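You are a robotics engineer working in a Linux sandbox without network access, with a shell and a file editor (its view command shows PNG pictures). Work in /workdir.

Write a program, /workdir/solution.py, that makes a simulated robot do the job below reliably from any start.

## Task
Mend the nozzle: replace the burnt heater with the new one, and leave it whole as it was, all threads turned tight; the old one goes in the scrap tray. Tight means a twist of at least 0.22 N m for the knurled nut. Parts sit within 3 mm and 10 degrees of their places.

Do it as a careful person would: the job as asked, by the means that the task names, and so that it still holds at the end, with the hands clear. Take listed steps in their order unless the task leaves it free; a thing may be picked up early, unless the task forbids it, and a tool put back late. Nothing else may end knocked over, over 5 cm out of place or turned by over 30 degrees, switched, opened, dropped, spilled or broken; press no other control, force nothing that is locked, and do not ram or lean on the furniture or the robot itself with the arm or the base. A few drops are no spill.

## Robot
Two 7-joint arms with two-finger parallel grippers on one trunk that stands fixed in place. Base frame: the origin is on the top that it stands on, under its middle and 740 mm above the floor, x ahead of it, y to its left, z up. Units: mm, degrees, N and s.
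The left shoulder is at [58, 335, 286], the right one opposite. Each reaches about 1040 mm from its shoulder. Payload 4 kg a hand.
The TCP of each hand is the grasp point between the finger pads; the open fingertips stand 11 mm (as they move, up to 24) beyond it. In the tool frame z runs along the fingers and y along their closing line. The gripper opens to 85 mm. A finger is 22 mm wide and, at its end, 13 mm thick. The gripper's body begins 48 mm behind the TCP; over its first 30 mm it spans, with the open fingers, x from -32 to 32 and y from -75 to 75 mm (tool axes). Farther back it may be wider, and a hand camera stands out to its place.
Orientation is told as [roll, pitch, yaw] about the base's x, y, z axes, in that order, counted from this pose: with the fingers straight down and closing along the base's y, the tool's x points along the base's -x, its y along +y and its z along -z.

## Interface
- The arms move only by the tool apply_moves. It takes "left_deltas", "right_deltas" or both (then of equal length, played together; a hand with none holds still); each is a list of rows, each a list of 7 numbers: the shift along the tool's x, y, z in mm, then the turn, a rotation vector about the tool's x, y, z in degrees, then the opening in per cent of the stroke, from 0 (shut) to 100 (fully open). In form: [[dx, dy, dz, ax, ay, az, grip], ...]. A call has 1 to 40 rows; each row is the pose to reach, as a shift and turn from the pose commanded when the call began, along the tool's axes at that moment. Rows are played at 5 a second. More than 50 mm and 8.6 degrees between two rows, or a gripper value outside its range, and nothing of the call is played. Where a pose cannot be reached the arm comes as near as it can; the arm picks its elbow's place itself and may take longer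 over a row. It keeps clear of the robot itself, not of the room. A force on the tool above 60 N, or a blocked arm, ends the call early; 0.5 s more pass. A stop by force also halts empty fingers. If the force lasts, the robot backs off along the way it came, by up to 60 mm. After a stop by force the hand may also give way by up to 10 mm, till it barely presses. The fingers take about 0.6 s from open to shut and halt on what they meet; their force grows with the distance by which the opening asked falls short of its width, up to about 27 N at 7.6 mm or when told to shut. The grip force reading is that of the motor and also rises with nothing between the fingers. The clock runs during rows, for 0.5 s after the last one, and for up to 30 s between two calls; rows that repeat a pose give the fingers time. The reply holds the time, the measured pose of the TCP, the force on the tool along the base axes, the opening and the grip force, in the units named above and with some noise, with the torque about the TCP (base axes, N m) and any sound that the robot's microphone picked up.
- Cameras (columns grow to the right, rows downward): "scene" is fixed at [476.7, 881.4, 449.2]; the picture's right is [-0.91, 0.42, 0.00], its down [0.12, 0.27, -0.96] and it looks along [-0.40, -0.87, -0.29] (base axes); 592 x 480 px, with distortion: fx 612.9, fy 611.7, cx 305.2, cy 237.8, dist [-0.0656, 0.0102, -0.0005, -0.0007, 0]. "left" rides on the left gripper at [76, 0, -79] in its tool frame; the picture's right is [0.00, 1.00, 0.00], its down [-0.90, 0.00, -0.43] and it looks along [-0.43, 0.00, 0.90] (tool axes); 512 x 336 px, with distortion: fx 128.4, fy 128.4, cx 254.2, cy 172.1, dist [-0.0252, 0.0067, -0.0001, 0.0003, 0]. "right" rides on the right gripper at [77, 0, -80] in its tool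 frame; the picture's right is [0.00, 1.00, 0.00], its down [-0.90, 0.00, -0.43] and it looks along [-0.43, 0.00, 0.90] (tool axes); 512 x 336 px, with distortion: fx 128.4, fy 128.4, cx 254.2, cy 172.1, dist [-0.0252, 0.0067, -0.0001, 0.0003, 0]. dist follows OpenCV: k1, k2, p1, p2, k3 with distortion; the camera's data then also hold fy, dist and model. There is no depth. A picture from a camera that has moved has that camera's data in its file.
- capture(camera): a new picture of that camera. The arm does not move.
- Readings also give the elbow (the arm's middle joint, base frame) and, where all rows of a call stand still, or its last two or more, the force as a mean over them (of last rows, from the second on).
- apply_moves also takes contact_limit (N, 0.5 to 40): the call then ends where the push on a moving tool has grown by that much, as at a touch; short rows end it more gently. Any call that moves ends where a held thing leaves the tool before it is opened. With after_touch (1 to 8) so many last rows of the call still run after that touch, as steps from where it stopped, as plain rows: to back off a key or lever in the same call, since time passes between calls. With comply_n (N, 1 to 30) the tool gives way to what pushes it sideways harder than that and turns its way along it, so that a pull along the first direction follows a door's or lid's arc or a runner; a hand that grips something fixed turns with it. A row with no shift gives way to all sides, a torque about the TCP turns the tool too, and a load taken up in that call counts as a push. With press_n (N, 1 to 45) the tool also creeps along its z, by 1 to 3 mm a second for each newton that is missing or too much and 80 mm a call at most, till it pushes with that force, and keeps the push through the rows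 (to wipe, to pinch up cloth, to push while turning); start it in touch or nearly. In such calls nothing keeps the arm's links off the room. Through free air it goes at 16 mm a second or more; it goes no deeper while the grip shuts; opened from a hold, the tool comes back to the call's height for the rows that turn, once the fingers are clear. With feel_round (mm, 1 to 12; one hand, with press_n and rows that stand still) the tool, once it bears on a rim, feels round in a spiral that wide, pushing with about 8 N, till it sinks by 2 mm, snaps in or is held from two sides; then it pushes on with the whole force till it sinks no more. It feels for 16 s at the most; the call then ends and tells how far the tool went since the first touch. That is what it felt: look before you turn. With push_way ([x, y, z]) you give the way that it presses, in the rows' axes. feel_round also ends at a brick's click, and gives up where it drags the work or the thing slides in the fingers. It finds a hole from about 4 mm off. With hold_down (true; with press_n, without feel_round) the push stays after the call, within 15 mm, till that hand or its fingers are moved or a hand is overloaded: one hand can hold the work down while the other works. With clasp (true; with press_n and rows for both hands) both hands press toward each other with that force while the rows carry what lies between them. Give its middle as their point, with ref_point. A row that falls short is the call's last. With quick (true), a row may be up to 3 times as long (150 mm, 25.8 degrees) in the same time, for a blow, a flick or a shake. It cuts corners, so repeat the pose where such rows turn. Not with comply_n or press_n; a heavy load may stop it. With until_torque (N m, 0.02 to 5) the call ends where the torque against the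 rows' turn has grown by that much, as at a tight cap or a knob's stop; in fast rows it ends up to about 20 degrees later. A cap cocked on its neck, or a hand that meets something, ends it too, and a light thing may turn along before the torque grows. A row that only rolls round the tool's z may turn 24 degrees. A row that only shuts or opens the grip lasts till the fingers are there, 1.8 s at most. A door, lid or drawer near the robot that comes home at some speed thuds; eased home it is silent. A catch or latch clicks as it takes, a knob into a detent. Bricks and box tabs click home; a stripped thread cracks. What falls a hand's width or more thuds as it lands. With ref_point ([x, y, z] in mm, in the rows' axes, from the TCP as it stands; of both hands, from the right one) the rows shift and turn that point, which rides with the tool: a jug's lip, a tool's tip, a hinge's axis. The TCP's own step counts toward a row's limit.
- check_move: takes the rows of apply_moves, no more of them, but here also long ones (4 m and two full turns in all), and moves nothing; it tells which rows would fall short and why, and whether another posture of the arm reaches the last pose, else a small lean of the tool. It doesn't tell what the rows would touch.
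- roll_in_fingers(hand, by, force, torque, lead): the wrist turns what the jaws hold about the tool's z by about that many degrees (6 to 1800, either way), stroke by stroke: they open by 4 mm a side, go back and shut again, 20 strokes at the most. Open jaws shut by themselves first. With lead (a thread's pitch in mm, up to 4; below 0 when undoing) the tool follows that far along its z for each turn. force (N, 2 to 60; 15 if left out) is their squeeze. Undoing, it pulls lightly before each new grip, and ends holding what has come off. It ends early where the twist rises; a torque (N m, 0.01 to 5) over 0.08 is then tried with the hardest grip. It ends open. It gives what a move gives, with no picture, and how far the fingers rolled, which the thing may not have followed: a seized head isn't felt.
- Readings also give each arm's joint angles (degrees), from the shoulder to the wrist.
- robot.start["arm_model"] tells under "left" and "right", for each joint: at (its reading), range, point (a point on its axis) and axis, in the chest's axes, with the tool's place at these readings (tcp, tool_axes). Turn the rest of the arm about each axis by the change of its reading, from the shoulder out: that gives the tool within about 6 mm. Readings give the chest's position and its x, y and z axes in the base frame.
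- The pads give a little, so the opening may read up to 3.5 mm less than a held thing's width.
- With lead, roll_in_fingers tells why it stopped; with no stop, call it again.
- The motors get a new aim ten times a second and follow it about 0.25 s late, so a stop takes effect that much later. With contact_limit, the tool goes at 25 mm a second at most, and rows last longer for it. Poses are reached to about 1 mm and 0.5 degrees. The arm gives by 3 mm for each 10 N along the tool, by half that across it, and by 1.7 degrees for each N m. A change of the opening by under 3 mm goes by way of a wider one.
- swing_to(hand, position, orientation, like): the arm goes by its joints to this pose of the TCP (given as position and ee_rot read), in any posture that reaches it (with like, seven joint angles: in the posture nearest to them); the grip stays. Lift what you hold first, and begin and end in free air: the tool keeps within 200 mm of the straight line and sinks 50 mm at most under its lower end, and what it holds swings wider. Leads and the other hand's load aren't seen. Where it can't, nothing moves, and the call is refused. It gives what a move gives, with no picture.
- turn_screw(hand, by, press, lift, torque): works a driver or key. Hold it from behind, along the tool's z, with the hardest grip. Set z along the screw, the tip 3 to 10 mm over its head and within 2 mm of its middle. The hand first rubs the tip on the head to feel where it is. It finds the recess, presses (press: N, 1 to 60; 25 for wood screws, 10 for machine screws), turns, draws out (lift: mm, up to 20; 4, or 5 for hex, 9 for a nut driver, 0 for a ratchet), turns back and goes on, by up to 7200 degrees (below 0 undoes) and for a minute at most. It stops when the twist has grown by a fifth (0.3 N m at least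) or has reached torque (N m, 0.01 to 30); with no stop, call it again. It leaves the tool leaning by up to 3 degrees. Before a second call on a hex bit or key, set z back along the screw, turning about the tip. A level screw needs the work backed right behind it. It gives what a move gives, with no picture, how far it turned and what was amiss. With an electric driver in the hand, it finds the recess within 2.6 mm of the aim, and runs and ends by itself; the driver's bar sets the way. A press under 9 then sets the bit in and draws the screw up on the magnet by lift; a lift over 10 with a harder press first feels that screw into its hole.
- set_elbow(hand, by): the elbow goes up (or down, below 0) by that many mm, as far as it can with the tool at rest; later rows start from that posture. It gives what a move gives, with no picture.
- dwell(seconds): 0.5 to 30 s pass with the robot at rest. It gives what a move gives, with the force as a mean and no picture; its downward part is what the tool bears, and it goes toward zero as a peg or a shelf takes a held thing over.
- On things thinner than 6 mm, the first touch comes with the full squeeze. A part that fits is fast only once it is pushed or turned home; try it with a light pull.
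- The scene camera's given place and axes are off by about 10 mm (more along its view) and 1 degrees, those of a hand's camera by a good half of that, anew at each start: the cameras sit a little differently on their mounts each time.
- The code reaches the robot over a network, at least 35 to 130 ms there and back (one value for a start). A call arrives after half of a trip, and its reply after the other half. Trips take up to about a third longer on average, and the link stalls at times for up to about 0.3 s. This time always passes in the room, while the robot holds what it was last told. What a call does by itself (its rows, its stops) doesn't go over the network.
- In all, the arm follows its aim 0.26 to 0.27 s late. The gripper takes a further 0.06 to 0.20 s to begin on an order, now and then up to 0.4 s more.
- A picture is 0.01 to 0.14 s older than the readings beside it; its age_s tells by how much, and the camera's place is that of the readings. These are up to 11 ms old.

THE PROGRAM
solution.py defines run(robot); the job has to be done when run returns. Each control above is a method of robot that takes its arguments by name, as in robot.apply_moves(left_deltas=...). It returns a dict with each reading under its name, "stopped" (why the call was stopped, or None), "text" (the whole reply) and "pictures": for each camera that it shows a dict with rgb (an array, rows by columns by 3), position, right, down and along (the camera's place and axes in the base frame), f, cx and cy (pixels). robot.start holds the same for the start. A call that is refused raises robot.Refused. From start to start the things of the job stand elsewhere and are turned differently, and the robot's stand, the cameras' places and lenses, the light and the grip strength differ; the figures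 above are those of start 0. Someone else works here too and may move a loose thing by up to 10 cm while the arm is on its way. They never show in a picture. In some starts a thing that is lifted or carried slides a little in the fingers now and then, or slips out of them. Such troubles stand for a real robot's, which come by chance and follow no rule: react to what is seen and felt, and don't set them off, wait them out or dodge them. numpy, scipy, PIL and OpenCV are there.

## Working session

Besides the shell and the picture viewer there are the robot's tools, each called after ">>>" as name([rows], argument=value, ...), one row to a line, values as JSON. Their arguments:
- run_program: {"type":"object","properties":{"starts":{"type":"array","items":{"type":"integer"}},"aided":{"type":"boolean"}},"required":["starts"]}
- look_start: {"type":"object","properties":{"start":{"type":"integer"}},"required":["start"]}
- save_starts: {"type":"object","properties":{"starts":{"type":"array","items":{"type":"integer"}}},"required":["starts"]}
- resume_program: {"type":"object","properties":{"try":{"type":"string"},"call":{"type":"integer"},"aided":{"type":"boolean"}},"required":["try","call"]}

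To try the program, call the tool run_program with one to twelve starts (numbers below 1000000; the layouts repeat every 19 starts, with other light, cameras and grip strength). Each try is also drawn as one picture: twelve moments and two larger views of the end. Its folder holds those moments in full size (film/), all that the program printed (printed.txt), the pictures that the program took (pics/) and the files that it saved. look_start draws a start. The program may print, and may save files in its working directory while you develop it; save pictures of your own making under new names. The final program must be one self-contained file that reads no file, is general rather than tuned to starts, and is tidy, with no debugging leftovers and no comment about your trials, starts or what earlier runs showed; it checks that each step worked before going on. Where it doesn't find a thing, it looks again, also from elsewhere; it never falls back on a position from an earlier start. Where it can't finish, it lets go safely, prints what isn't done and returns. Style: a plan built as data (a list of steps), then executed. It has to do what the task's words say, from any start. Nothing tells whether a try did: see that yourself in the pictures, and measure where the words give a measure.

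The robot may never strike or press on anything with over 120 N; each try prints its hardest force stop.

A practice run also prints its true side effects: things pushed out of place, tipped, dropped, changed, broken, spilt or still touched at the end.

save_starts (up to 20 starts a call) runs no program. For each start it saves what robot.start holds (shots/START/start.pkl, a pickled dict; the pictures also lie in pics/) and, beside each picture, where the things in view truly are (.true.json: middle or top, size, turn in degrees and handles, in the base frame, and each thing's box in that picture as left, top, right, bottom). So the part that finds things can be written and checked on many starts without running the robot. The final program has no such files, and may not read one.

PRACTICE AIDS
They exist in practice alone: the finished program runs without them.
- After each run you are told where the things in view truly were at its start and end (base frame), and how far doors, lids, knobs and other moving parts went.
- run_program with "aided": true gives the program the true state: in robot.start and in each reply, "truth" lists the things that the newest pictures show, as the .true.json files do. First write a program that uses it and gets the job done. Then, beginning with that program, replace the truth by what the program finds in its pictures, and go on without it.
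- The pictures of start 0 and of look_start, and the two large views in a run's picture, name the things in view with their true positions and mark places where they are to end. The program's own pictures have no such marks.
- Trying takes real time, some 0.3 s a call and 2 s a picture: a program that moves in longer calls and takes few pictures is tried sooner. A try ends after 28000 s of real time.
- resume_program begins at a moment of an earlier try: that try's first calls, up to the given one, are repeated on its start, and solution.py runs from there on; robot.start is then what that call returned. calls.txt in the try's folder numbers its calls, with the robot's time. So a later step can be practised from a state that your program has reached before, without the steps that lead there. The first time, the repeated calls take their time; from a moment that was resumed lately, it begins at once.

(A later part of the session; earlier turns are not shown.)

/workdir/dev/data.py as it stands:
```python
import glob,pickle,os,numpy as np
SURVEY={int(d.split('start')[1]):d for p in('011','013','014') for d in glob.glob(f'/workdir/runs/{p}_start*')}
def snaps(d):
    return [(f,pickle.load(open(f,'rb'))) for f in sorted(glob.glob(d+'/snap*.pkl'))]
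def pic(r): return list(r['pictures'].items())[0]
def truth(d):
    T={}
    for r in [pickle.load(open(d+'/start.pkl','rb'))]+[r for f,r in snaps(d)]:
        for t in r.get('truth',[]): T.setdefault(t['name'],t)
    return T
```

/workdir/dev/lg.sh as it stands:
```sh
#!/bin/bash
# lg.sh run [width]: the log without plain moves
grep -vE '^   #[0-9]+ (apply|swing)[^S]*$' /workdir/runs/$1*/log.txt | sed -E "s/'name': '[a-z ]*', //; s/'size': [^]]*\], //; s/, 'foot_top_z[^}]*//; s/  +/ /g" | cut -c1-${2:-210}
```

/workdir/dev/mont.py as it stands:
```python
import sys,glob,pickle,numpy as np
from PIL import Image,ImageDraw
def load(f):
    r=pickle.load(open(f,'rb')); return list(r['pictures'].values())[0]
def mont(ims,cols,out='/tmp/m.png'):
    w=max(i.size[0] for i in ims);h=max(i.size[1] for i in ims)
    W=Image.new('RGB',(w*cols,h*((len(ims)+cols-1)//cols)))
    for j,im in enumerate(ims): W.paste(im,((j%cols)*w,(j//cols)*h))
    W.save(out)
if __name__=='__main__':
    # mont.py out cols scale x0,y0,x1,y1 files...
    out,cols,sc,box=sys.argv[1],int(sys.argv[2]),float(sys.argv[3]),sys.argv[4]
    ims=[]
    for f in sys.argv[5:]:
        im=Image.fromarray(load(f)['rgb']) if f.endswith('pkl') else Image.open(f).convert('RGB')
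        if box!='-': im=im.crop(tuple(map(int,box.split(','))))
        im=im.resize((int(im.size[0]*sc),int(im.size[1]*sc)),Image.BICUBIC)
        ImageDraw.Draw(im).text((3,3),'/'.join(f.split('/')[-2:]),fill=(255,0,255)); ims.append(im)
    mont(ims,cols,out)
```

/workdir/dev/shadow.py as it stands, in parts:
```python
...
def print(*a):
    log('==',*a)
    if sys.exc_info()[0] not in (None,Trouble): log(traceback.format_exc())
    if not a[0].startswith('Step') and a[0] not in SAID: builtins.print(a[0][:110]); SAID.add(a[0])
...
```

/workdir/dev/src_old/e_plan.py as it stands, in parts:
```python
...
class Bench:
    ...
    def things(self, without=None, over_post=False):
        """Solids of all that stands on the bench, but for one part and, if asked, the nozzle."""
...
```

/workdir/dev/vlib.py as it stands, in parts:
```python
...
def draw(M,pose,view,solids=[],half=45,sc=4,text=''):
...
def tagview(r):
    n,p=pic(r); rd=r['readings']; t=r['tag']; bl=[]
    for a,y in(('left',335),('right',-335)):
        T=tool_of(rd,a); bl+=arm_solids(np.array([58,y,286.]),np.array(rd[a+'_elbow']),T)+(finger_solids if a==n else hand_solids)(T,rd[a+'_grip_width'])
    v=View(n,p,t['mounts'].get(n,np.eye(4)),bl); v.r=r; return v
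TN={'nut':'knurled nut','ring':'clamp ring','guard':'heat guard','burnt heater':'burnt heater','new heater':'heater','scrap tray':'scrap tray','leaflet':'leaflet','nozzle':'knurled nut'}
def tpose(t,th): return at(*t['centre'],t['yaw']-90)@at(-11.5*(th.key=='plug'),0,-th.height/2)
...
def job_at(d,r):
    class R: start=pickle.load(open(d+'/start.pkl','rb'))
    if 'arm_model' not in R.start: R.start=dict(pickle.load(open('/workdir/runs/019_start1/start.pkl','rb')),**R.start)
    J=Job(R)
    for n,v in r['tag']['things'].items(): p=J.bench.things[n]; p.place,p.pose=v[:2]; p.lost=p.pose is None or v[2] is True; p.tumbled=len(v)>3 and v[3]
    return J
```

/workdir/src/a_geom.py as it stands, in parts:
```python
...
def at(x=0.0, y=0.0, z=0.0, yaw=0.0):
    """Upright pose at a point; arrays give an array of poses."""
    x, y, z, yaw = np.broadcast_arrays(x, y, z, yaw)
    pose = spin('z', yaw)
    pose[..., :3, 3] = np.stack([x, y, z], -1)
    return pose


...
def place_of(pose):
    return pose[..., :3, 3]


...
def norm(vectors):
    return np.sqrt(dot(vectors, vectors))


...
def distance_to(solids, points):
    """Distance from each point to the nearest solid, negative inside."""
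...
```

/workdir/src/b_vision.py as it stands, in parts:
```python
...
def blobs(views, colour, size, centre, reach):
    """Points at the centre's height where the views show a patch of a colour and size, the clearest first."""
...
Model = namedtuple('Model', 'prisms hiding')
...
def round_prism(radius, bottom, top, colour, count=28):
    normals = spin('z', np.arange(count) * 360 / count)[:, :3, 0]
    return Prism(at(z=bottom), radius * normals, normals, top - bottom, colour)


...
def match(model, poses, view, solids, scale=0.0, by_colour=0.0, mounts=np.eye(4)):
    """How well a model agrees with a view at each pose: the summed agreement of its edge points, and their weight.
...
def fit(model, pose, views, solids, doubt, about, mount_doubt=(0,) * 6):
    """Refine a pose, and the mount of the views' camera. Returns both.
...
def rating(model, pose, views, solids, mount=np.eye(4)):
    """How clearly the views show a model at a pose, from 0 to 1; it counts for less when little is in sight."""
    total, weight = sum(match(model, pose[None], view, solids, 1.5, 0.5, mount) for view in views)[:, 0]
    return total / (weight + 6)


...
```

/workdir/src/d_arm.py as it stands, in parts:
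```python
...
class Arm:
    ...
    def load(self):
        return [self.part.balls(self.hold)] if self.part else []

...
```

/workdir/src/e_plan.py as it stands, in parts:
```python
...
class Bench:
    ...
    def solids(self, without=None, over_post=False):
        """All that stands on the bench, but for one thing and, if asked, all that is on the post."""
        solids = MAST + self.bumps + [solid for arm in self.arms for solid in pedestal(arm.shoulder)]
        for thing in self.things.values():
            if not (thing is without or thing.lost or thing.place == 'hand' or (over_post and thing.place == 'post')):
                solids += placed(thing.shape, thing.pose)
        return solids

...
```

View /tmp/a.png

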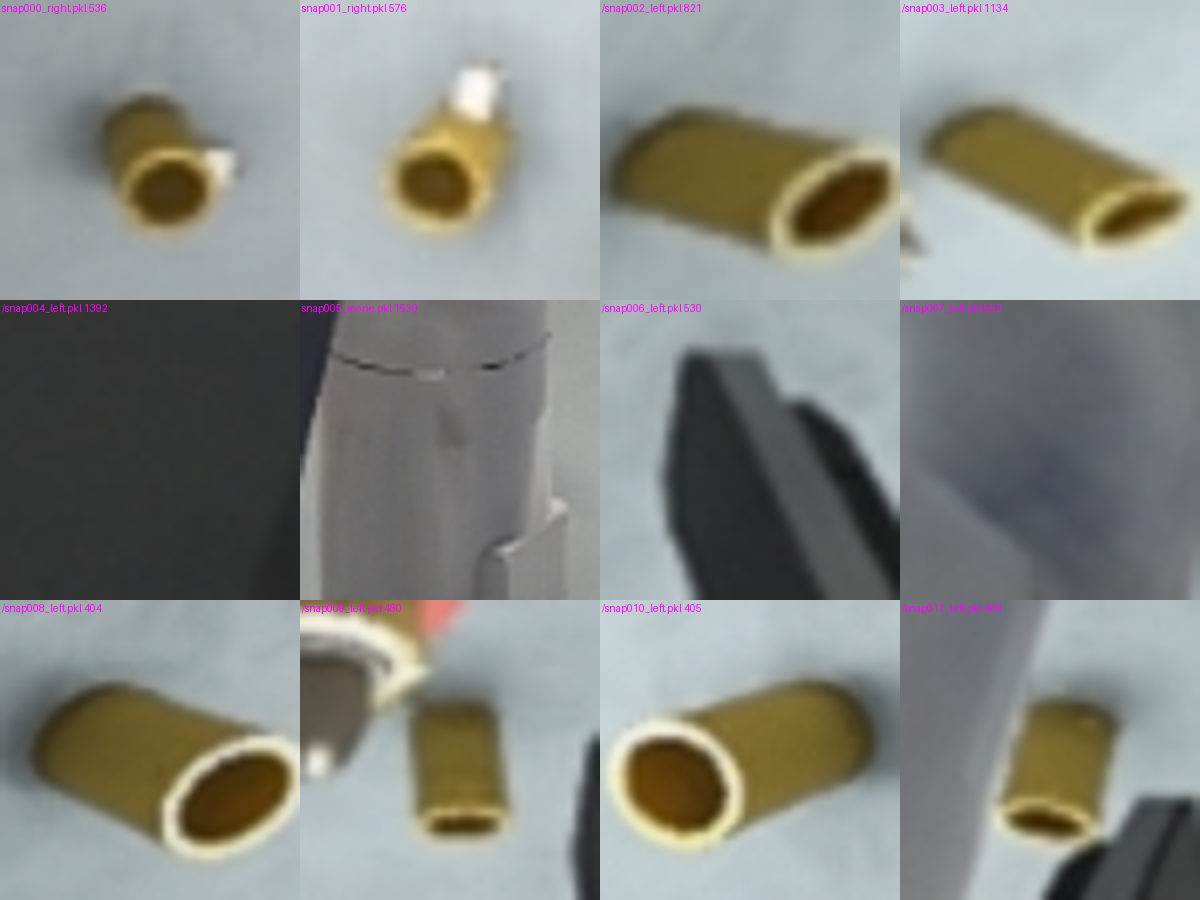

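```bash
cd /workdir && export OMP_NUM_THREADS=1 && bash dev/lg.sh 027_start30 | sed -n '/Step 13/,/Step 14/p' | grep -E "snap|Trouble|locate|confirm"; cat > dev/t.py <<'E'
from vlib import *
d='/workdir/runs/027_start30'
ims=[]
fs=sorted(glob.glob(d+'/snap*.pkl'))
for f in fs:
    r=pickle.load(open(f,'rb'))
    t=r['known'].get('heat guard')
    if not t or abs(t['centre'][0]-85)>3: continue
    v=tagview(r); J=job_at(d,r); g=J.bench.things['guard']; P=tpose(t,g)
    rt=rating(g.model,P,[v],J.bench.solids(g))
    ims.append(draw(g.model,P,v,J.bench.solids(g),50,3,f'{f[-17:]} {rt:.2f}'))
mont(ims,4,'/tmp/a.png')
E
python dev/t.py
```

```text
 #157 snap025_left
confirm True guard at [136. 17.8 0. ] err [-0. -0.2 0. ] yaw -0.3 tilt 0.0/0 moved [-0.3 0.1 0. ] [0.44] 0.1s
 #162 snap026_left
== Trouble: the fingers missed the guard.
locate guard lost bench glimpse=None [0.27, 0.27, 0.23] 1.3s
 #165 snap027_left
locate guard lost bench glimpse=None [0.27, 0.17, 0.27] 2.4s
 #168 snap028_left
locate guard at [85.3 45.7 -0. ] err [ 0.3 0.7 -0. ] yaw -3.3 tilt 0.0/0 bench glimpse=[85.3 45.7 29.4] [0.26, 0.27, 0.33] 3.7s
 #171 snap029_left
confirm True guard at [84.5 41.4 -0. ] err [-0.5 -3.6 -0. ] yaw -3.3 tilt 0.0/0 moved [-0.8 -4.2 0. ] [0.34] 0.1s
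 #178 snap030_left
 #182 snap031_left
confirm True guard at [136.5 20.2 0. ] err [-0.5 0.2 0. ] yaw -3.3 tilt 0.0/0 moved [3.8 0.2 0. ] [0.37] 0.1s
 #185 snap032_left
confirm True guard at [137. 20. 0.] err [-0. 0. 0.] yaw -3.3 tilt 0.0/0 moved [ 0.5 -0.2 0. ] [0.44] 0.1s
 #192 snap033_left
```

View /tmp/a.png

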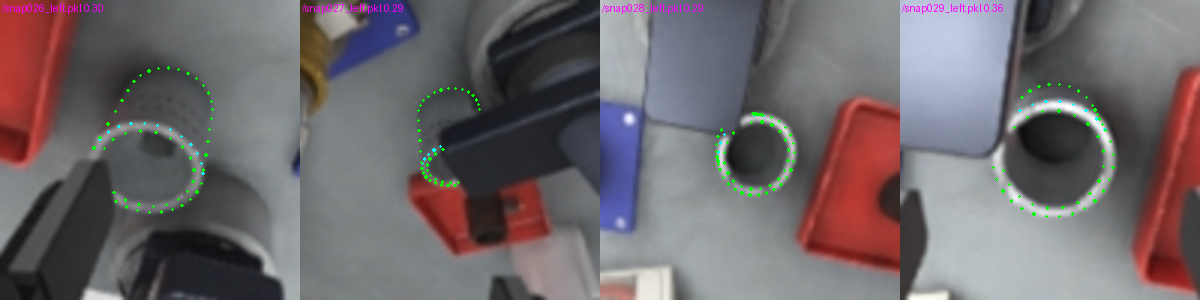

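```bash
cd /workdir && export OMP_NUM_THREADS=1 && cat > dev/gd.py <<'E'
# dataset of guard views: true rating vs best false rating, for model variants
from vlib import *
import itertools
def cases(name='guard'):
    for d in sorted(glob.glob('/workdir/runs/02[34679]_start*')+glob.glob('/workdir/runs/03*_start*')):
        for f in sorted(glob.glob(d+'/snap*.pkl')):
            r=pickle.load(open(f,'rb')); cam=pic(r)[0]
            t=[t for t in r['truth'] if t['name']==TN[name]]
            if not t or cam not in r['tag']['mounts'] or t[0]['centre'][2]>40 or r['tag']['things'][name][0]=='hand': continue
            v=tagview(r); J=job_at(d,r); g=J.bench.things[name]; P=tpose(t[0],g)
            if norm(place_of(v.frame-P))>420: continue
            yield f,v,J,g,P
if __name__=='__main__':
    def variants(g):
        R,rim=25.8,58.8
        return dict(now=g.model,
          plain=Model([round_prism(R,0,rim,''),round_prism(21.8,rim,rim,'dark',20)],[]),
          rim=Model([round_prism(R,0,rim,''),round_prism(21.8,rim,rim,'dark',28),round_prism(R,rim,rim,'white',28)],[]),
          rim2=Model([round_prism(R,0,rim,'steel'),round_prism(21.8,rim,rim,'dark',28),round_prism(R,rim,rim,'white',28)],[]),
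          only=Model([round_prism(21.8,rim,rim,'dark',28),round_prism(R,rim,rim,'white',28)],[]))
    rows=[]
    rng=np.random.default_rng(0)
    for f,v,J,g,P in cases():
        sol=J.bench.solids(g); row=[]
        off=rng.uniform(-150,150,(1500,2)); off=off[norm(off)>20]; Q=at(*(place_of(P)[:2]+off).T); Q=Q[distance_to(sol,place_of(Q)+(0,0,20))>20]
        w=match(g.model,P[None],v,sol,1.5,0.5)[1,0]
        if w<25: continue
        for k,m in variants(g).items():
            Pf,_=fit(m,P,[v],sol,(2,2,0,0,0,0),P); tr=rating(m,Pf,[v],sol)
            tot=match(m,Q,v,[],2.5,0.5)[0]; best=0
            for q in Q[np.argsort(-tot)[:6]]:
                q,_=fit(m,q,[v],sol,(4,4,0,0,0,0),q)
                if norm(place_of(q-P))>12: best=max(best,rating(m,q,[v],sol))
            row+=[tr,best,norm(place_of(Pf-P))]
        rows.append(row); print(f[14:],'%.0f %.0f'%(norm(place_of(v.frame-P)),w),np.array(row),flush=True)
    rows=np.array(rows); print(np.percentile(rows,[0,5,25,50,75,95,100],axis=0))
E
time python dev/gd.py > /tmp/gd.txt; tail -40 /tmp/gd.txt; wc -l /tmp/gd.txt
```

```text
Still running in the background as job /tmp/bash_jobs.1000/24bb6ec339f4 (pid 6274).
```

```bash
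cat /tmp/gd.txt; wc -l /tmp/gd.txt
```

```text
023_start0/snap018_right.pkl 228 61 [0.41 0.27 0.66 0.62 0.33 0.65 0.69 0.28 0.71 0.55 0.24 0.69 0.77 0.32 0.83]
023_start0/snap023_right.pkl 398 38 [0.33 0.23 1.32 0.41 0.28 1.2  0.42 0.28 1.51 0.37 0.25 1.5  0.43 0.3  1.41]
023_start0/snap026_right.pkl 309 60 [0.37 0.17 0.74 0.69 0.27 0.79 0.76 0.24 0.72 0.55 0.18 0.68 0.81 0.19 0.79]
023_start0/snap027_right.pkl 255 60 [0.4  0.19 0.49 0.68 0.25 0.49 0.75 0.23 0.5  0.57 0.17 0.5  0.81 0.18 0.66]
023_start0/snap028_right.pkl 208 60 [0.44 0.16 1.09 0.66 0.23 1.08 0.72 0.23 1.05 0.58 0.18 1.05 0.78 0.19 1.05]
023_start0/snap029_right.pkl 312 60 [0.41 0.18 0.92 0.69 0.25 0.65 0.76 0.23 0.63 0.57 0.18 0.63 0.81 0.19 0.67]
023_start0/snap030_right.pkl 228 61 [0.4  0.27 0.63 0.62 0.4  0.58 0.69 0.28 0.6  0.55 0.24 0.6  0.77 0.31 0.73]
023_start2/snap017_left.pkl 217 61 [0.43 0.26 0.88 0.64 0.4  0.87 0.68 0.28 0.86 0.55 0.24 0.86 0.74 0.22 0.9 ]
023_start2/snap018_left.pkl 242 61 [0.52 0.26 1.43 0.63 0.36 1.42 0.7  0.31 1.4  0.63 0.24 1.4  0.78 0.32 1.3 ]
023_start2/snap019_left.pkl 243 61 [0.52 0.26 0.87 0.63 0.36 0.87 0.7  0.3  0.96 0.62 0.24 0.95 0.77 0.32 0.98]
023_start2/snap021_right.pkl 360 61 [0.43 0.33 1.02 0.53 0.36 1.03 0.46 0.35 0.14 0.4  0.26 0.11 0.43 0.3  2.17]
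023_start2/snap022_right.pkl 358 61 [0.45 0.33 1.8  0.54 0.42 1.79 0.49 0.35 1.76 0.43 0.23 1.82 0.46 0.3  1.82]
023_start2/snap024_left.pkl 311 61 [0.46 0.35 1.   0.66 0.37 1.   0.74 0.25 1.02 0.61 0.27 1.01 0.81 0.21 0.88]
023_start2/snap025_left.pkl 309 61 [0.47 0.35 0.88 0.66 0.39 0.87 0.74 0.26 0.85 0.62 0.28 0.9  0.81 0.21 0.77]
023_start2/snap026_left.pkl 216 61 [0.52 0.28 0.61 0.66 0.4  0.62 0.74 0.34 0.62 0.65 0.27 0.62 0.83 0.27 0.62]
024_start27/snap017_right.pkl 218 61 [0.35 0.24 1.05 0.57 0.31 1.05 0.61 0.27 1.03 0.47 0.23 1.03 0.69 0.32 0.98]
024_start27/snap021_right.pkl 354 59 [0.52 0.37 1.09 0.63 0.52 1.09 0.68 0.4  1.26 0.61 0.34 1.18 0.75 0.35 1.34]
024_start27/snap022_right.pkl 302 40 [0.5  0.25 0.86 0.61 0.32 0.85 0.69 0.34 0.84 0.62 0.27 0.84 0.73 0.33 0.93]
024_start27/snap023_right.pkl 302 34 [0.49 0.32 0.46 0.58 0.41 0.82 0.66 0.2  0.91 0.6  0.15 0.83 0.71 0.17 1.05]
024_start27/snap024_right.pkl 305 33 [0.52 0.49 1.13 0.61 0.51 1.14 0.67 0.51 1.15 0.61 0.49 1.17 0.71 0.17 1.19]
024_start27/snap025_right.pkl 301 25 [0.48 0.26 0.82 0.56 0.39 0.89 0.64 0.33 1.06 0.58 0.26 1.03 0.68 0.31 1.19]
024_start27/snap028_right.pkl 330 32 [0.43 0.47 0.73 0.55 0.53 0.8  0.6  0.41 1.15 0.51 0.4  1.09 0.61 0.25 1.32]
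024_start27/snap029_right.pkl 306 60 [0.47 0.23 1.22 0.65 0.3  1.25 0.72 0.23 1.23 0.6  0.21 1.22 0.78 0.18 1.17]
024_start27/snap030_right.pkl 262 61 [0.49 0.27 1.11 0.58 0.36 1.1  0.59 0.33 1.03 0.53 0.27 0.98 0.64 0.28 0.87]
024_start27/snap031_right.pkl 217 61 [0.51 0.28 0.93 0.66 0.37 0.94 0.76 0.3  1.08 0.66 0.24 1.07 0.85 0.24 1.19]
024_start27/snap032_right.pkl 277 61 [0.47 0.24 1.15 0.65 0.26 1.15 0.71 0.24 1.18 0.6  0.22 1.18 0.78 0.29 1.25]
024_start27/snap033_right.pkl 218 60 [0.38 0.27 1.02 0.62 0.43 0.83 0.65 0.28 0.88 0.5  0.24 0.86 0.71 0.23 0.86]
024_start31/snap061_right.pkl 229 61 [0.39 0.22 0.1  0.58 0.27 0.08 0.61 0.25 0.18 0.48 0.22 0.17 0.67 0.22 0.29]
024_start31/snap062_right.pkl 203 61 [0.45 0.23 0.27 0.67 0.39 0.28 0.73 0.34 0.29 0.58 0.24 0.29 0.78 0.25 0.6 ]
024_start31/snap063_right.pkl 205 61 [0.45 0.23 0.07 0.67 0.36 0.07 0.73 0.31 0.08 0.59 0.21 0.07 0.78 0.23 0.27]
024_start31/snap065_right.pkl 329 61 [0.38 0.19 0.71 0.58 0.27 0.71 0.64 0.25 0.79 0.51 0.16 0.78 0.71 0.2  0.89]
024_start31/snap066_right.pkl 237 49 [0.4  0.17 0.82 0.53 0.24 0.85 0.61 0.2  0.96 0.52 0.15 0.98 0.69 0.17 1.07]
024_start31/snap067_right.pkl 299 61 [0.4  0.16 1.04 0.57 0.22 1.03 0.64 0.23 1.12 0.52 0.14 1.12 0.71 0.25 1.13]
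024_start31/snap068_right.pkl 226 61 [0.39 0.2  0.45 0.61 0.46 0.45 0.64 0.41 0.56 0.5  0.19 0.56 0.69 0.21 0.65]
024_start33/snap018_left.pkl 227 61 [0.38 0.21 0.89 0.56 0.38 0.91 0.59 0.35 0.89 0.48 0.21 0.87 0.66 0.25 0.9 ]
024_start33/snap019_left.pkl 282 58 [0.48 0.25 0.84 0.6  0.33 0.82 0.66 0.3  0.79 0.58 0.24 0.79 0.73 0.27 0.75]
024_start33/snap020_left.pkl 281 61 [0.47 0.45 0.65 0.59 0.51 0.68 0.64 0.34 0.69 0.56 0.26 0.73 0.71 0.27 0.74]
024_start33/snap027_right.pkl 176 25 [0.52 0.19 0.14 0.64 0.28 0.13 0.73 0.28 0.19 0.65 0.23 0.2  0.74 0.21 0.99]
024_start33/snap028_left.pkl 305 54 [0.43 0.42 1.07 0.54 0.28 1.06 0.51 0.27 1.26 0.44 0.42 1.26 0.51 0.19 1.15]
024_start33/snap029_left.pkl 337 61 [0.36 0.27 0.99 0.56 0.3  0.99 0.61 0.26 1.03 0.48 0.21 1.04 0.67 0.2  1.07]
024_start33/snap030_left.pkl 291 61 [0.36 0.21 1.17 0.6  0.3  1.19 0.68 0.27 1.17 0.52 0.2  1.17 0.76 0.22 1.13]
024_start35/snap042_right.pkl 221 60 [0.47 0.38 1.41 0.65 0.45 1.44 0.73 0.41 1.39 0.61 0.39 1.39 0.8  0.2  1.18]
024_start35/snap043_right.pkl 289 61 [0.48 0.24 1.15 0.61 0.31 1.14 0.58 0.27 1.16 0.5  0.23 1.15 0.58 0.27 1.22]
024_start35/snap044_right.pkl 289 61 [0.48 0.22 0.71 0.61 0.27 0.71 0.58 0.25 0.79 0.5  0.23 0.79 0.59 0.27 0.89]
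024_start35/snap049_right.pkl 221 60 [0.47 0.31 1.23 0.66 0.41 1.22 0.74 0.3  1.21 0.61 0.28 1.21 0.81 0.22 1.12]
026_start1/snap017_left.pkl 219 61 [0.38 0.29 0.52 0.54 0.38 0.53 0.57 0.3  0.48 0.47 0.24 0.48 0.64 0.37 0.64]
026_start1/snap018_left.pkl 240 43 [0.4  0.34 0.05 0.7  0.4  0.05 0.74 0.32 0.19 0.54 0.28 0.19 0.75 0.35 0.41]
026_start1/snap020_left.pkl 333 54 [0.48 0.1  2.   0.55 0.33 1.99 0.54 0.3  2.33 0.5  0.26 2.29 0.59 0.3  0.74]
026_start1/snap021_left.pkl 271 61 [0.48 0.39 0.99 0.58 0.42 0.83 0.6  0.38 0.81 0.53 0.33 0.95 0.66 0.38 0.42]
026_start1/snap024_left.pkl 253 40 [0.33 0.5  1.09 0.42 0.53 0.55 0.44 0.43 0.49 0.38 0.4  0.48 0.52 0.34 0.46]
026_start1/snap025_left.pkl 349 61 [0.48 0.24 1.09 0.57 0.25 1.11 0.59 0.19 0.88 0.53 0.18 0.91 0.66 0.13 0.84]
026_start1/snap026_left.pkl 219 61 [0.5  0.36 0.5  0.63 0.55 0.49 0.67 0.26 0.59 0.59 0.22 0.62 0.74 0.26 0.73]
026_start27/snap017_right.pkl 221 60 [0.36 0.2  0.46 0.56 0.44 0.45 0.58 0.32 0.41 0.46 0.21 0.41 0.65 0.3  0.41]
026_start27/snap020_right.pkl 219 41 [0.42 0.33 0.38 0.57 0.23 0.38 0.66 0.23 0.27 0.55 0.28 0.26 0.74 0.18 0.23]
026_start27/snap021_right.pkl 234 61 [0.5  0.21 0.65 0.6  0.31 0.67 0.63 0.27 0.76 0.56 0.21 0.76 0.69 0.21 0.8 ]
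026_start27/snap022_right.pkl 234 61 [0.48 0.21 0.66 0.58 0.3  0.67 0.61 0.27 0.85 0.55 0.21 0.85 0.68 0.2  1.05]
026_start27/snap023_right.pkl 232 48 [0.51 0.32 0.38 0.62 0.27 0.37 0.67 0.23 0.35 0.59 0.18 0.35 0.72 0.22 0.4 ]
026_start27/snap024_right.pkl 327 61 [0.46 0.25 0.78 0.56 0.3  0.78 0.57 0.25 0.67 0.5  0.21 0.68 0.62 0.21 0.6 ]
026_start27/snap025_right.pkl 219 61 [0.36 0.18 0.83 0.57 0.42 0.81 0.59 0.38 0.76 0.46 0.17 0.75 0.66 0.18 0.75]
026_start33/snap018_left.pkl 232 61 [0.37 0.2  0.76 0.62 0.31 0.77 0.69 0.27 0.76 0.54 0.23 0.76 0.77 0.19 0.75]
026_start33/snap019_left.pkl 372 61 [0.42 0.17 1.11 0.5  0.27 1.1  0.45 0.23 1.16 0.39 0.18 1.15 0.45 0.3  1.37]
026_start33/snap020_left.pkl 373 52 [0.4  0.44 0.49 0.49 0.46 0.54 0.44 0.31 0.64 0.39 0.44 0.66 0.44 0.24 0.82]
026_start33/snap024_left.pkl 285 26 [0.37 0.2  1.42 0.45 0.26 1.41 0.54 0.2  2.   0.46 0.15 1.47 0.56 0.23 1.54]
026_start33/snap030_left.pkl 337 61 [0.49 0.24 0.45 0.59 0.33 0.44 0.53 0.35 0.5  0.47 0.17 0.5  0.53 0.26 0.59]
026_start33/snap031_left.pkl 313 61 [0.45 0.3  0.49 0.69 0.24 0.58 0.77 0.21 0.63 0.61 0.18 0.65 0.83 0.19 0.57]
026_start33/snap032_left.pkl 226 61 [0.39 0.23 0.32 0.63 0.32 0.31 0.71 0.27 0.46 0.55 0.22 0.46 0.8  0.2  0.55]
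026_start33/snap034_left.pkl 226 61 [0.38 0.24 0.88 0.63 0.3  0.84 0.7  0.26 0.85 0.54 0.22 0.87 0.78 0.22 0.88]
026_start33/snap035_left.pkl 217 61 [0.42 0.21 0.9  0.66 0.32 0.91 0.74 0.27 0.9  0.59 0.23 0.89 0.81 0.22 0.9 ]
026_start33/snap037_left.pkl 217 61 [0.44 0.27 0.53 0.65 0.35 0.41 0.73 0.27 0.42 0.59 0.21 0.53 0.81 0.21 0.51]
026_start33/snap038_left.pkl 243 48 [0.41 0.26 0.25 0.77 0.28 0.25 0.83 0.24 0.24 0.61 0.2  0.23 0.83 0.21 0.23]
026_start33/snap040_left.pkl 243 48 [0.36 0.15 0.27 0.74 0.24 0.28 0.8  0.22 0.34 0.57 0.19 0.35 0.81 0.2  0.39]
026_start37/snap017_left.pkl 223 61 [0.48 0.46 1.31 0.63 0.52 1.31 0.69 0.26 0.93 0.6  0.44 0.94 0.76 0.22 0.93]
026_start37/snap021_left.pkl 376 37 [0.4  0.25 1.24 0.47 0.35 1.19 0.48 0.33 1.58 0.42 0.27 1.08 0.52 0.29 1.38]
026_start37/snap022_left.pkl 220 61 [0.47 0.39 1.57 0.62 0.45 1.58 0.69 0.27 1.49 0.6  0.22 1.49 0.78 0.28 1.2 ]
027_start21/snap017_left.pkl 225 61 [0.41 0.19 1.19 0.59 0.29 1.19 0.62 0.23 1.08 0.51 0.19 1.09 0.67 0.19 1.09]
027_start21/snap018_left.pkl 247 61 [0.52 0.26 1.55 0.64 0.37 1.58 0.72 0.32 1.66 0.64 0.25 1.65 0.8  0.29 1.62]
027_start21/snap019_left.pkl 249 61 [0.52 0.27 1.26 0.64 0.38 1.24 0.71 0.34 1.29 0.63 0.27 1.29 0.79 0.33 1.32]
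027_start21/snap021_right.pkl 360 61 [0.47 0.29 3.99 0.59 0.38 7.54 0.5  0.33 4.52 0.47 0.24 4.65 0.54 0.28 7.43]
027_start21/snap022_right.pkl 363 61 [0.52 0.   6.73 0.59 0.38 6.73 0.55 0.31 6.98 0.51 0.25 7.04 0.54 0.26 7.3 ]
027_start21/snap024_left.pkl 339 61 [0.36 0.25 0.94 0.53 0.3  0.94 0.57 0.27 0.91 0.46 0.24 0.87 0.63 0.25 0.92]
027_start21/snap025_left.pkl 225 61 [0.42 0.21 1.18 0.67 0.37 1.22 0.74 0.28 1.07 0.58 0.18 1.07 0.8  0.2  1.08]
027_start21/snap026_left.pkl 224 61 [0.47 0.32 0.33 0.66 0.4  0.34 0.71 0.34 0.39 0.59 0.27 0.37 0.76 0.32 0.32]
027_start21/snap027_left.pkl 222 61 [0.35 0.23 1.01 0.5  0.31 1.02 0.53 0.25 1.06 0.43 0.19 1.07 0.58 0.18 1.15]
027_start21/snap028_left.pkl 225 61 [0.39 0.26 1.44 0.59 0.4  1.45 0.64 0.34 1.46 0.51 0.22 1.45 0.7  0.33 1.4 ]
027_start30/snap017_left.pkl 216 61 [0.45 0.29 0.46 0.65 0.39 0.5  0.72 0.34 0.42 0.59 0.22 0.44 0.8  0.19 0.39]
027_start30/snap024_left.pkl 351 44 [0.09 0.21 2.46 0.12 0.38 2.68 0.11 0.33 3.22 0.08 0.21 3.16 0.07 0.22 3.19]
027_start30/snap025_left.pkl 214 61 [0.44 0.26 0.22 0.65 0.39 0.23 0.72 0.31 0.19 0.58 0.21 0.2  0.79 0.21 0.22]
027_start30/snap026_left.pkl 236 53 [0.32 0.29 1.08 0.5  0.36 1.07 0.57 0.34 0.93 0.45 0.26 0.96 0.61 0.24 0.87]
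027_start30/snap027_left.pkl 343 38 [0.3  0.22 0.51 0.4  0.31 0.48 0.41 0.26 0.66 0.34 0.19 0.61 0.39 0.21 0.66]
027_start30/snap028_left.pkl 335 54 [0.27 0.2  1.3  0.66 0.29 0.45 0.67 0.24 0.31 0.44 0.17 0.33 0.68 0.19 0.37]
027_start30/snap029_left.pkl 223 50 [0.37 0.32 0.62 0.62 0.38 0.61 0.67 0.39 0.64 0.51 0.31 0.64 0.72 0.26 0.58]
027_start30/snap031_left.pkl 222 60 [0.37 0.23 0.6  0.65 0.29 0.63 0.69 0.25 0.82 0.51 0.21 0.83 0.73 0.28 1.04]
92 /tmp/gd.txt
```

```bash
cd /workdir && kill -- -$(cat /tmp/bash_jobs.1000/24bb6ec339f4/pid) 2>/dev/null; for r in 027_start30 027_start33; do grep -B4 -A3 -E "fell short|cannot go down" runs/$r/log.txt | cut -c1-200; echo; done
```

```text
confirm True nut at [ 194.7 -208.4    0. ] err [ 0.7 -0.4 -0.5] yaw 5.0 tilt 0.0/0 moved [ 3.1 -0.   0. ] [0.52] 0.1s
== Step 9: set the clamp ring aside.
next_move left bench score 20 put [  11.9 -147.5   22.4   40.    -0. ] 0.2s
   #66 apply l t201/260 p[125.2 -98.3 186.6] r[-0.1 0.3 39.8] F[-0.5 0.1 -0.5] T0.03 w73.9 q[85 24 6 100 -3 56 62]  
== Trouble: the left arm did not get there: the arm fell short.
   #67 apply l t203/261 p[124.4 -97.9 187.7] r[-0.1 0.3 39.8] F[0.9 -0.4 0.6] T0.00 w59.4 q[85 24 6 100 -3 56 62]  
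next_move left bench score 19 put [  11.9 -147.5   22.4   40.    -0. ] 0.3s
   #69 apply l t205/263 p[118.1 -100.5 185.1] r[-0.1 -0.2 9.9] F[-0.1 -0.1 1.0] T0.00 w73.9 q[80 24 -2 100 1 56 86]  
--
   #97 apply l t264/329 p[127.4 -108.0 107.9] r[0.2 -30.0 120.0] F[-0.8 0.6 1.3] T0.00 w63.0 q[86 52 20 73 -20 88 -3]  
   #98 apply l t266/331 p[125.9 -109.4 108.4] r[0.2 -30.2 119.9] F[-1.98 -0.62 0.23] T0.02 w40.6 q[86 52 20 72 -20 88 -3]  
   #99 apply l t269/335 p[124.6 -107.9 222.8] r[-0.2 -30.1 120.1] F[0.4 0.2 -1.0] T0.00 w40.6 q[86 44 21 65 -18 103 -6]  
   #101 apply l t273/339 p[112.0 169.7 132.7] r[-0.2 -30.1 120.2] F[-0.2 -0.7 -1.0] T0.02 w40.6 q[84 24 22 128 -10 61 7]  
== Trouble: the left arm did not get there: the arm fell short.
move_from_hand left tray score 123 put [101.6 170.7  62.4  96.7 -30. ] 0.2s
   #103 apply l t275/342 p[98.8 171.0 132.7] r[0.0 -29.8 96.7] F[-0.5 0.8 -0.6] T-0.01 w40.6 q[93 23 17 128 -3 60 10]  
   #104 snap018_left

next_move left post score 22 put [ 170.5 -250.   109.  -166.7    0. ] 0.0s
   #149 apply r t388/455 p[-27.6 -669.2 451.6] r[-0.1 0.1 90.1] F[0.2 0.0 -1.0] T-0.02 w85.3 q[-101 5 4 74 0 100 15]  
   #151 apply l t397/462 p[420.4 49.9 314.1] r[-0.1 0.3 -106.6] F[0.0 0.4 -0.2] T-0.04 w63.6 q[83 43 91 81 -43 97 -71]  
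   #152 apply l t401/465 p[249.4 -107.3 130.1] r[-0.5 -0.1 -110.2] F[-0.5 -0.5 0.5] T0.02 w63.6 q[105 50 69 97 -50 70 -93]  
== Trouble: the left arm did not get there: the arm fell short.
next_move left post score 10 put [ 170.5 -250.   109.    93.3   -0. ] 0.0s
   #154 apply l t405/469 p[256.0 -105.3 127.2] r[0.0 0.1 149.9] F[-0.8 0.3 -1.3] T0.02 w63.6 q[94 39 45 97 -32 57 -8]  
   #155 snap023_left
--
   #162 snap024_left
check_hold new heater at [ 171.9 -248.3  160.2] err [ 0.1 -0.7  0.2] yaw -80.7 tilt 0.1/0 change [-0.  0.  0.  0.  0. -0.] [0.4, 0.42] 1.2s
   #163 apply l t418/487 p[170.5 -251.9 223.9] r[0.0 0.1 93.2] F[0.0 0.7 -2.8] T-0.02 w39.7 q[94 44 32 60 -22 81 21]  
   #164 apply l t422/491 p[170.9 -252.8 165.7] r[0.0 0.0 93.2] F[0.3 0.0 -1.5] T0.03 w39.7 q[94 47 32 66 -24 73 23]  
== Trouble: the left arm cannot go down there.
   #165 apply l t423/493 p[170.5 -253.7 222.9] r[0.0 0.1 93.2] F[0.5 0.5 -1.7] T-0.01 w39.7 q[93 45 32 60 -22 81 21]  
move_from_hand left bench score 16 put [ 254.6 -107.    58.2   93.3   -0. ] 0.1s
   #167 apply l t427/498 p[255.3 -107.5 128.3] r[-0.2 -0.2 93.1] F[-0.3 0.0 -1.6] T0.03 w39.7 q[86 36 32 96 -23 54 41]  
```

```bash
cd /workdir && export OMP_NUM_THREADS=1 && cat > dev/t.py <<'E'
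from gd import *
R,rim=25.8,58.8
def find2(coarse,model,stances,views,solids,origin,reach,comb_at,scale,keep=3,hint='steel'):
    body = model.prisms[0]
    size, middles = norm(body.rim).mean(), place_of(stances @ body.pose @ at(z=body.height / 2))
    shifts = size / 4 * np.array([(x, y, 0) for x in (0, -1, 1, -2, 2) for y in (0, -1, 1, -2, 2)])
    hints = blobs(views, hint, size, np.r_[origin[:2], middles[0, 2]], reach)[:40]
    hints = hints[distance_to(solids, hints) > 0][:10]
    grid = 1.25 * size * np.array([(x, y, 0) for x in range(-9, 10) for y in range(-9, 10)])
    hints = np.vstack([hints, np.r_[comb_at[:2], middles[0, 2]] + grid[norm(grid) < 160]])
    guesses=[]
    for hint in hints[distance_to(solids, hints) > 0]:
        poses = np.concatenate(at(*(hint + shifts[:, None] - middles).T[:2]) @ stances[:, None])
        totals = sum(match(coarse, poses, view, solids, scale, 0.8)[0] for view in views)
        guesses.append((totals.max(), poses[np.argmax(totals)]))
    found = [(0.0, None)]
    for _, pose in sorted(guesses, key=lambda guess: -guess[0])[:keep]:
        middle = at(*place_of(pose @ body.pose @ at(z=body.height / 2)))
        pose, _ = fit(model, pose, views, solids, (size / 6, size / 6, 0, 0, 0, 7 * (len(stances) > 1)), middle)
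        found.append((rating(model, pose, views, solids), pose))
    return max(found, key=lambda guess: guess[0])
M=Model([round_prism(R,0,rim,''),round_prism(21.8,rim,rim,'dark',28),round_prism(R,rim,rim,'white',28)],[])
rng=np.random.default_rng(0)
for k,(f,v,J,g,P) in enumerate(cases()):
    if k%3 and '027_start30' not in f: continue
    sol=J.bench.solids(g); c=place_of(P)+np.r_[rng.uniform(-70,70,2),0]
    if match(g.model,P[None],v,sol,1.5,0.5)[1,0]<25: continue
    row=[]
    for co,m,sc in ((g.model,g.model,5),(g.model,M,5),(M,M,5),(M,M,3)):
        gr,p=find2(co,m,g.stances,[v],sol,c,330,c,sc); row+=['%.2f %4.0f |'%(gr,norm(g.middle(p)-g.middle(P)))]
    print(f[14:],*row,flush=True)
E
time timeout 550 python dev/t.py
```

```text
023_start0/snap018_right.pkl 0.42    1 | 0.69    1 | 0.69    1 | 0.69    1 |
023_start0/snap028_right.pkl 0.45    1 | 0.72    1 | 0.72    1 | 0.72    1 |
023_start2/snap017_left.pkl 0.43    1 | 0.69    1 | 0.69    1 | 0.69    1 |
023_start2/snap021_right.pkl 0.43    1 | 0.47    1 | 0.47    1 | 0.47    1 |
023_start2/snap024_left.pkl 0.46    1 | 0.75    1 | 0.75    1 | 0.75    1 |
024_start27/snap017_right.pkl 0.37   29 | 0.62    1 | 0.62    1 | 0.62    1 |
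024_start27/snap022_right.pkl 0.39    4 | 0.35   44 | 0.69    1 | 0.69    1 |
024_start27/snap025_right.pkl 0.32    4 | 0.27  101 | 0.43  153 | 0.43  154 |
024_start27/snap028_right.pkl 0.42    1 | 0.59    1 | 0.59    1 | 0.59    1 |
024_start27/snap031_right.pkl 0.40    4 | 0.45   42 | 0.76    1 | 0.76    1 |
024_start31/snap061_right.pkl 0.39    0 | 0.61    0 | 0.61    0 | 0.61    0 |
024_start31/snap067_right.pkl 0.40    1 | 0.64    1 | 0.64    1 | 0.64    1 |
024_start33/snap019_left.pkl 0.48    1 | 0.66    1 | 0.66    1 | 0.66    1 |
024_start33/snap027_right.pkl 0.27  180 | 0.28   56 | 0.37   54 | 0.36   57 |
024_start33/snap030_left.pkl 0.37    1 | 0.68    1 | 0.68    1 | 0.68    1 |
024_start35/snap044_right.pkl 0.48    1 | 0.59    1 | 0.59    1 | 0.59    1 |
026_start1/snap017_left.pkl 0.39    1 | 0.58    1 | 0.58    1 | 0.58    0 |
026_start1/snap021_left.pkl 0.48    1 | 0.61    1 | 0.61    1 | 0.61    1 |
026_start1/snap024_left.pkl 0.27  129 | 0.28  129 | 0.34  100 | 0.35   92 |
026_start27/snap017_right.pkl 0.37    0 | 0.59    0 | 0.59    0 | 0.59    0 |
026_start27/snap022_right.pkl 0.48    1 | 0.61    1 | 0.61    1 | 0.61    1 |
026_start27/snap025_right.pkl 0.37    1 | 0.60    1 | 0.60    1 | 0.60    1 |
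026_start33/snap020_left.pkl 0.40    0 | 0.45    0 | 0.30  134 | 0.45    0 |
026_start33/snap024_left.pkl 0.24   85 | 0.28  141 | 0.28  134 | 0.28  134 |
026_start33/snap030_left.pkl 0.49    0 | 0.54    1 | 0.54    1 | 0.54    1 |
026_start33/snap034_left.pkl 0.42   30 | 0.44   30 | 0.70    1 | 0.70    1 |
026_start33/snap038_left.pkl 0.40    0 | 0.83    0 | 0.83    0 | 0.83    0 |
027_start21/snap017_left.pkl 0.41    1 | 0.62    1 | 0.62    1 | 0.62    1 |
027_start21/snap021_right.pkl 0.53    8 | 0.57    8 | 0.57    8 | 0.57    8 |
027_start21/snap024_left.pkl 0.36    1 | 0.57    1 | 0.57    1 | 0.57    1 |
027_start21/snap027_left.pkl 0.35    1 | 0.53    1 | 0.53    1 | 0.53    1 |
027_start30/snap017_left.pkl 0.45    0 | 0.73    0 | 0.73    0 | 0.73    0 |
027_start30/snap024_left.pkl 0.28  117 | 0.37   50 | 0.34  139 | 0.34  152 |
027_start30/snap025_left.pkl 0.44    0 | 0.72    0 | 0.72    0 | 0.72    0 |
027_start30/snap026_left.pkl 0.25  130 | 0.27  129 | 0.57    1 | 0.57    1 |
027_start30/snap027_left.pkl 0.31  115 | 0.32  118 | 0.35  126 | 0.35  110 |
027_start30/snap028_left.pkl 0.24  126 | 0.27  126 | 0.67    0 | 0.67    0 |
027_start30/snap029_left.pkl 0.34    4 | 0.67    1 | 0.67    1 | 0.67    1 |
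027_start30/snap031_left.pkl 0.38    1 | 0.69    1 | 0.69    1 | 0.69    1 |
027_start30/snap032_left.pkl 0.45    0 | 0.71    0 | 0.71    0 | 0.71    0 |
027_start33/snap019_left.pkl 0.46    0 | 0.48    1 | 0.49    0 | 0.49    0 |
027_start33/snap026_left.pkl 0.51    2 | 0.56    2 | 0.56    2 | 0.56    2 |
027_start33/snap032_left.pkl 0.48    1 | 0.64    1 | 0.64    1 | 0.64    1 |
027_start33/snap035_left.pkl 0.38   30 | 0.45   29 | 0.70    1 | 0.70    1 |
027_start46/snap024_right.pkl 0.49    1 | 0.73    1 | 0.73    1 | 0.73    1 |
real	6m50.300s
user	6m47.889s
sys	0m2.203s
```

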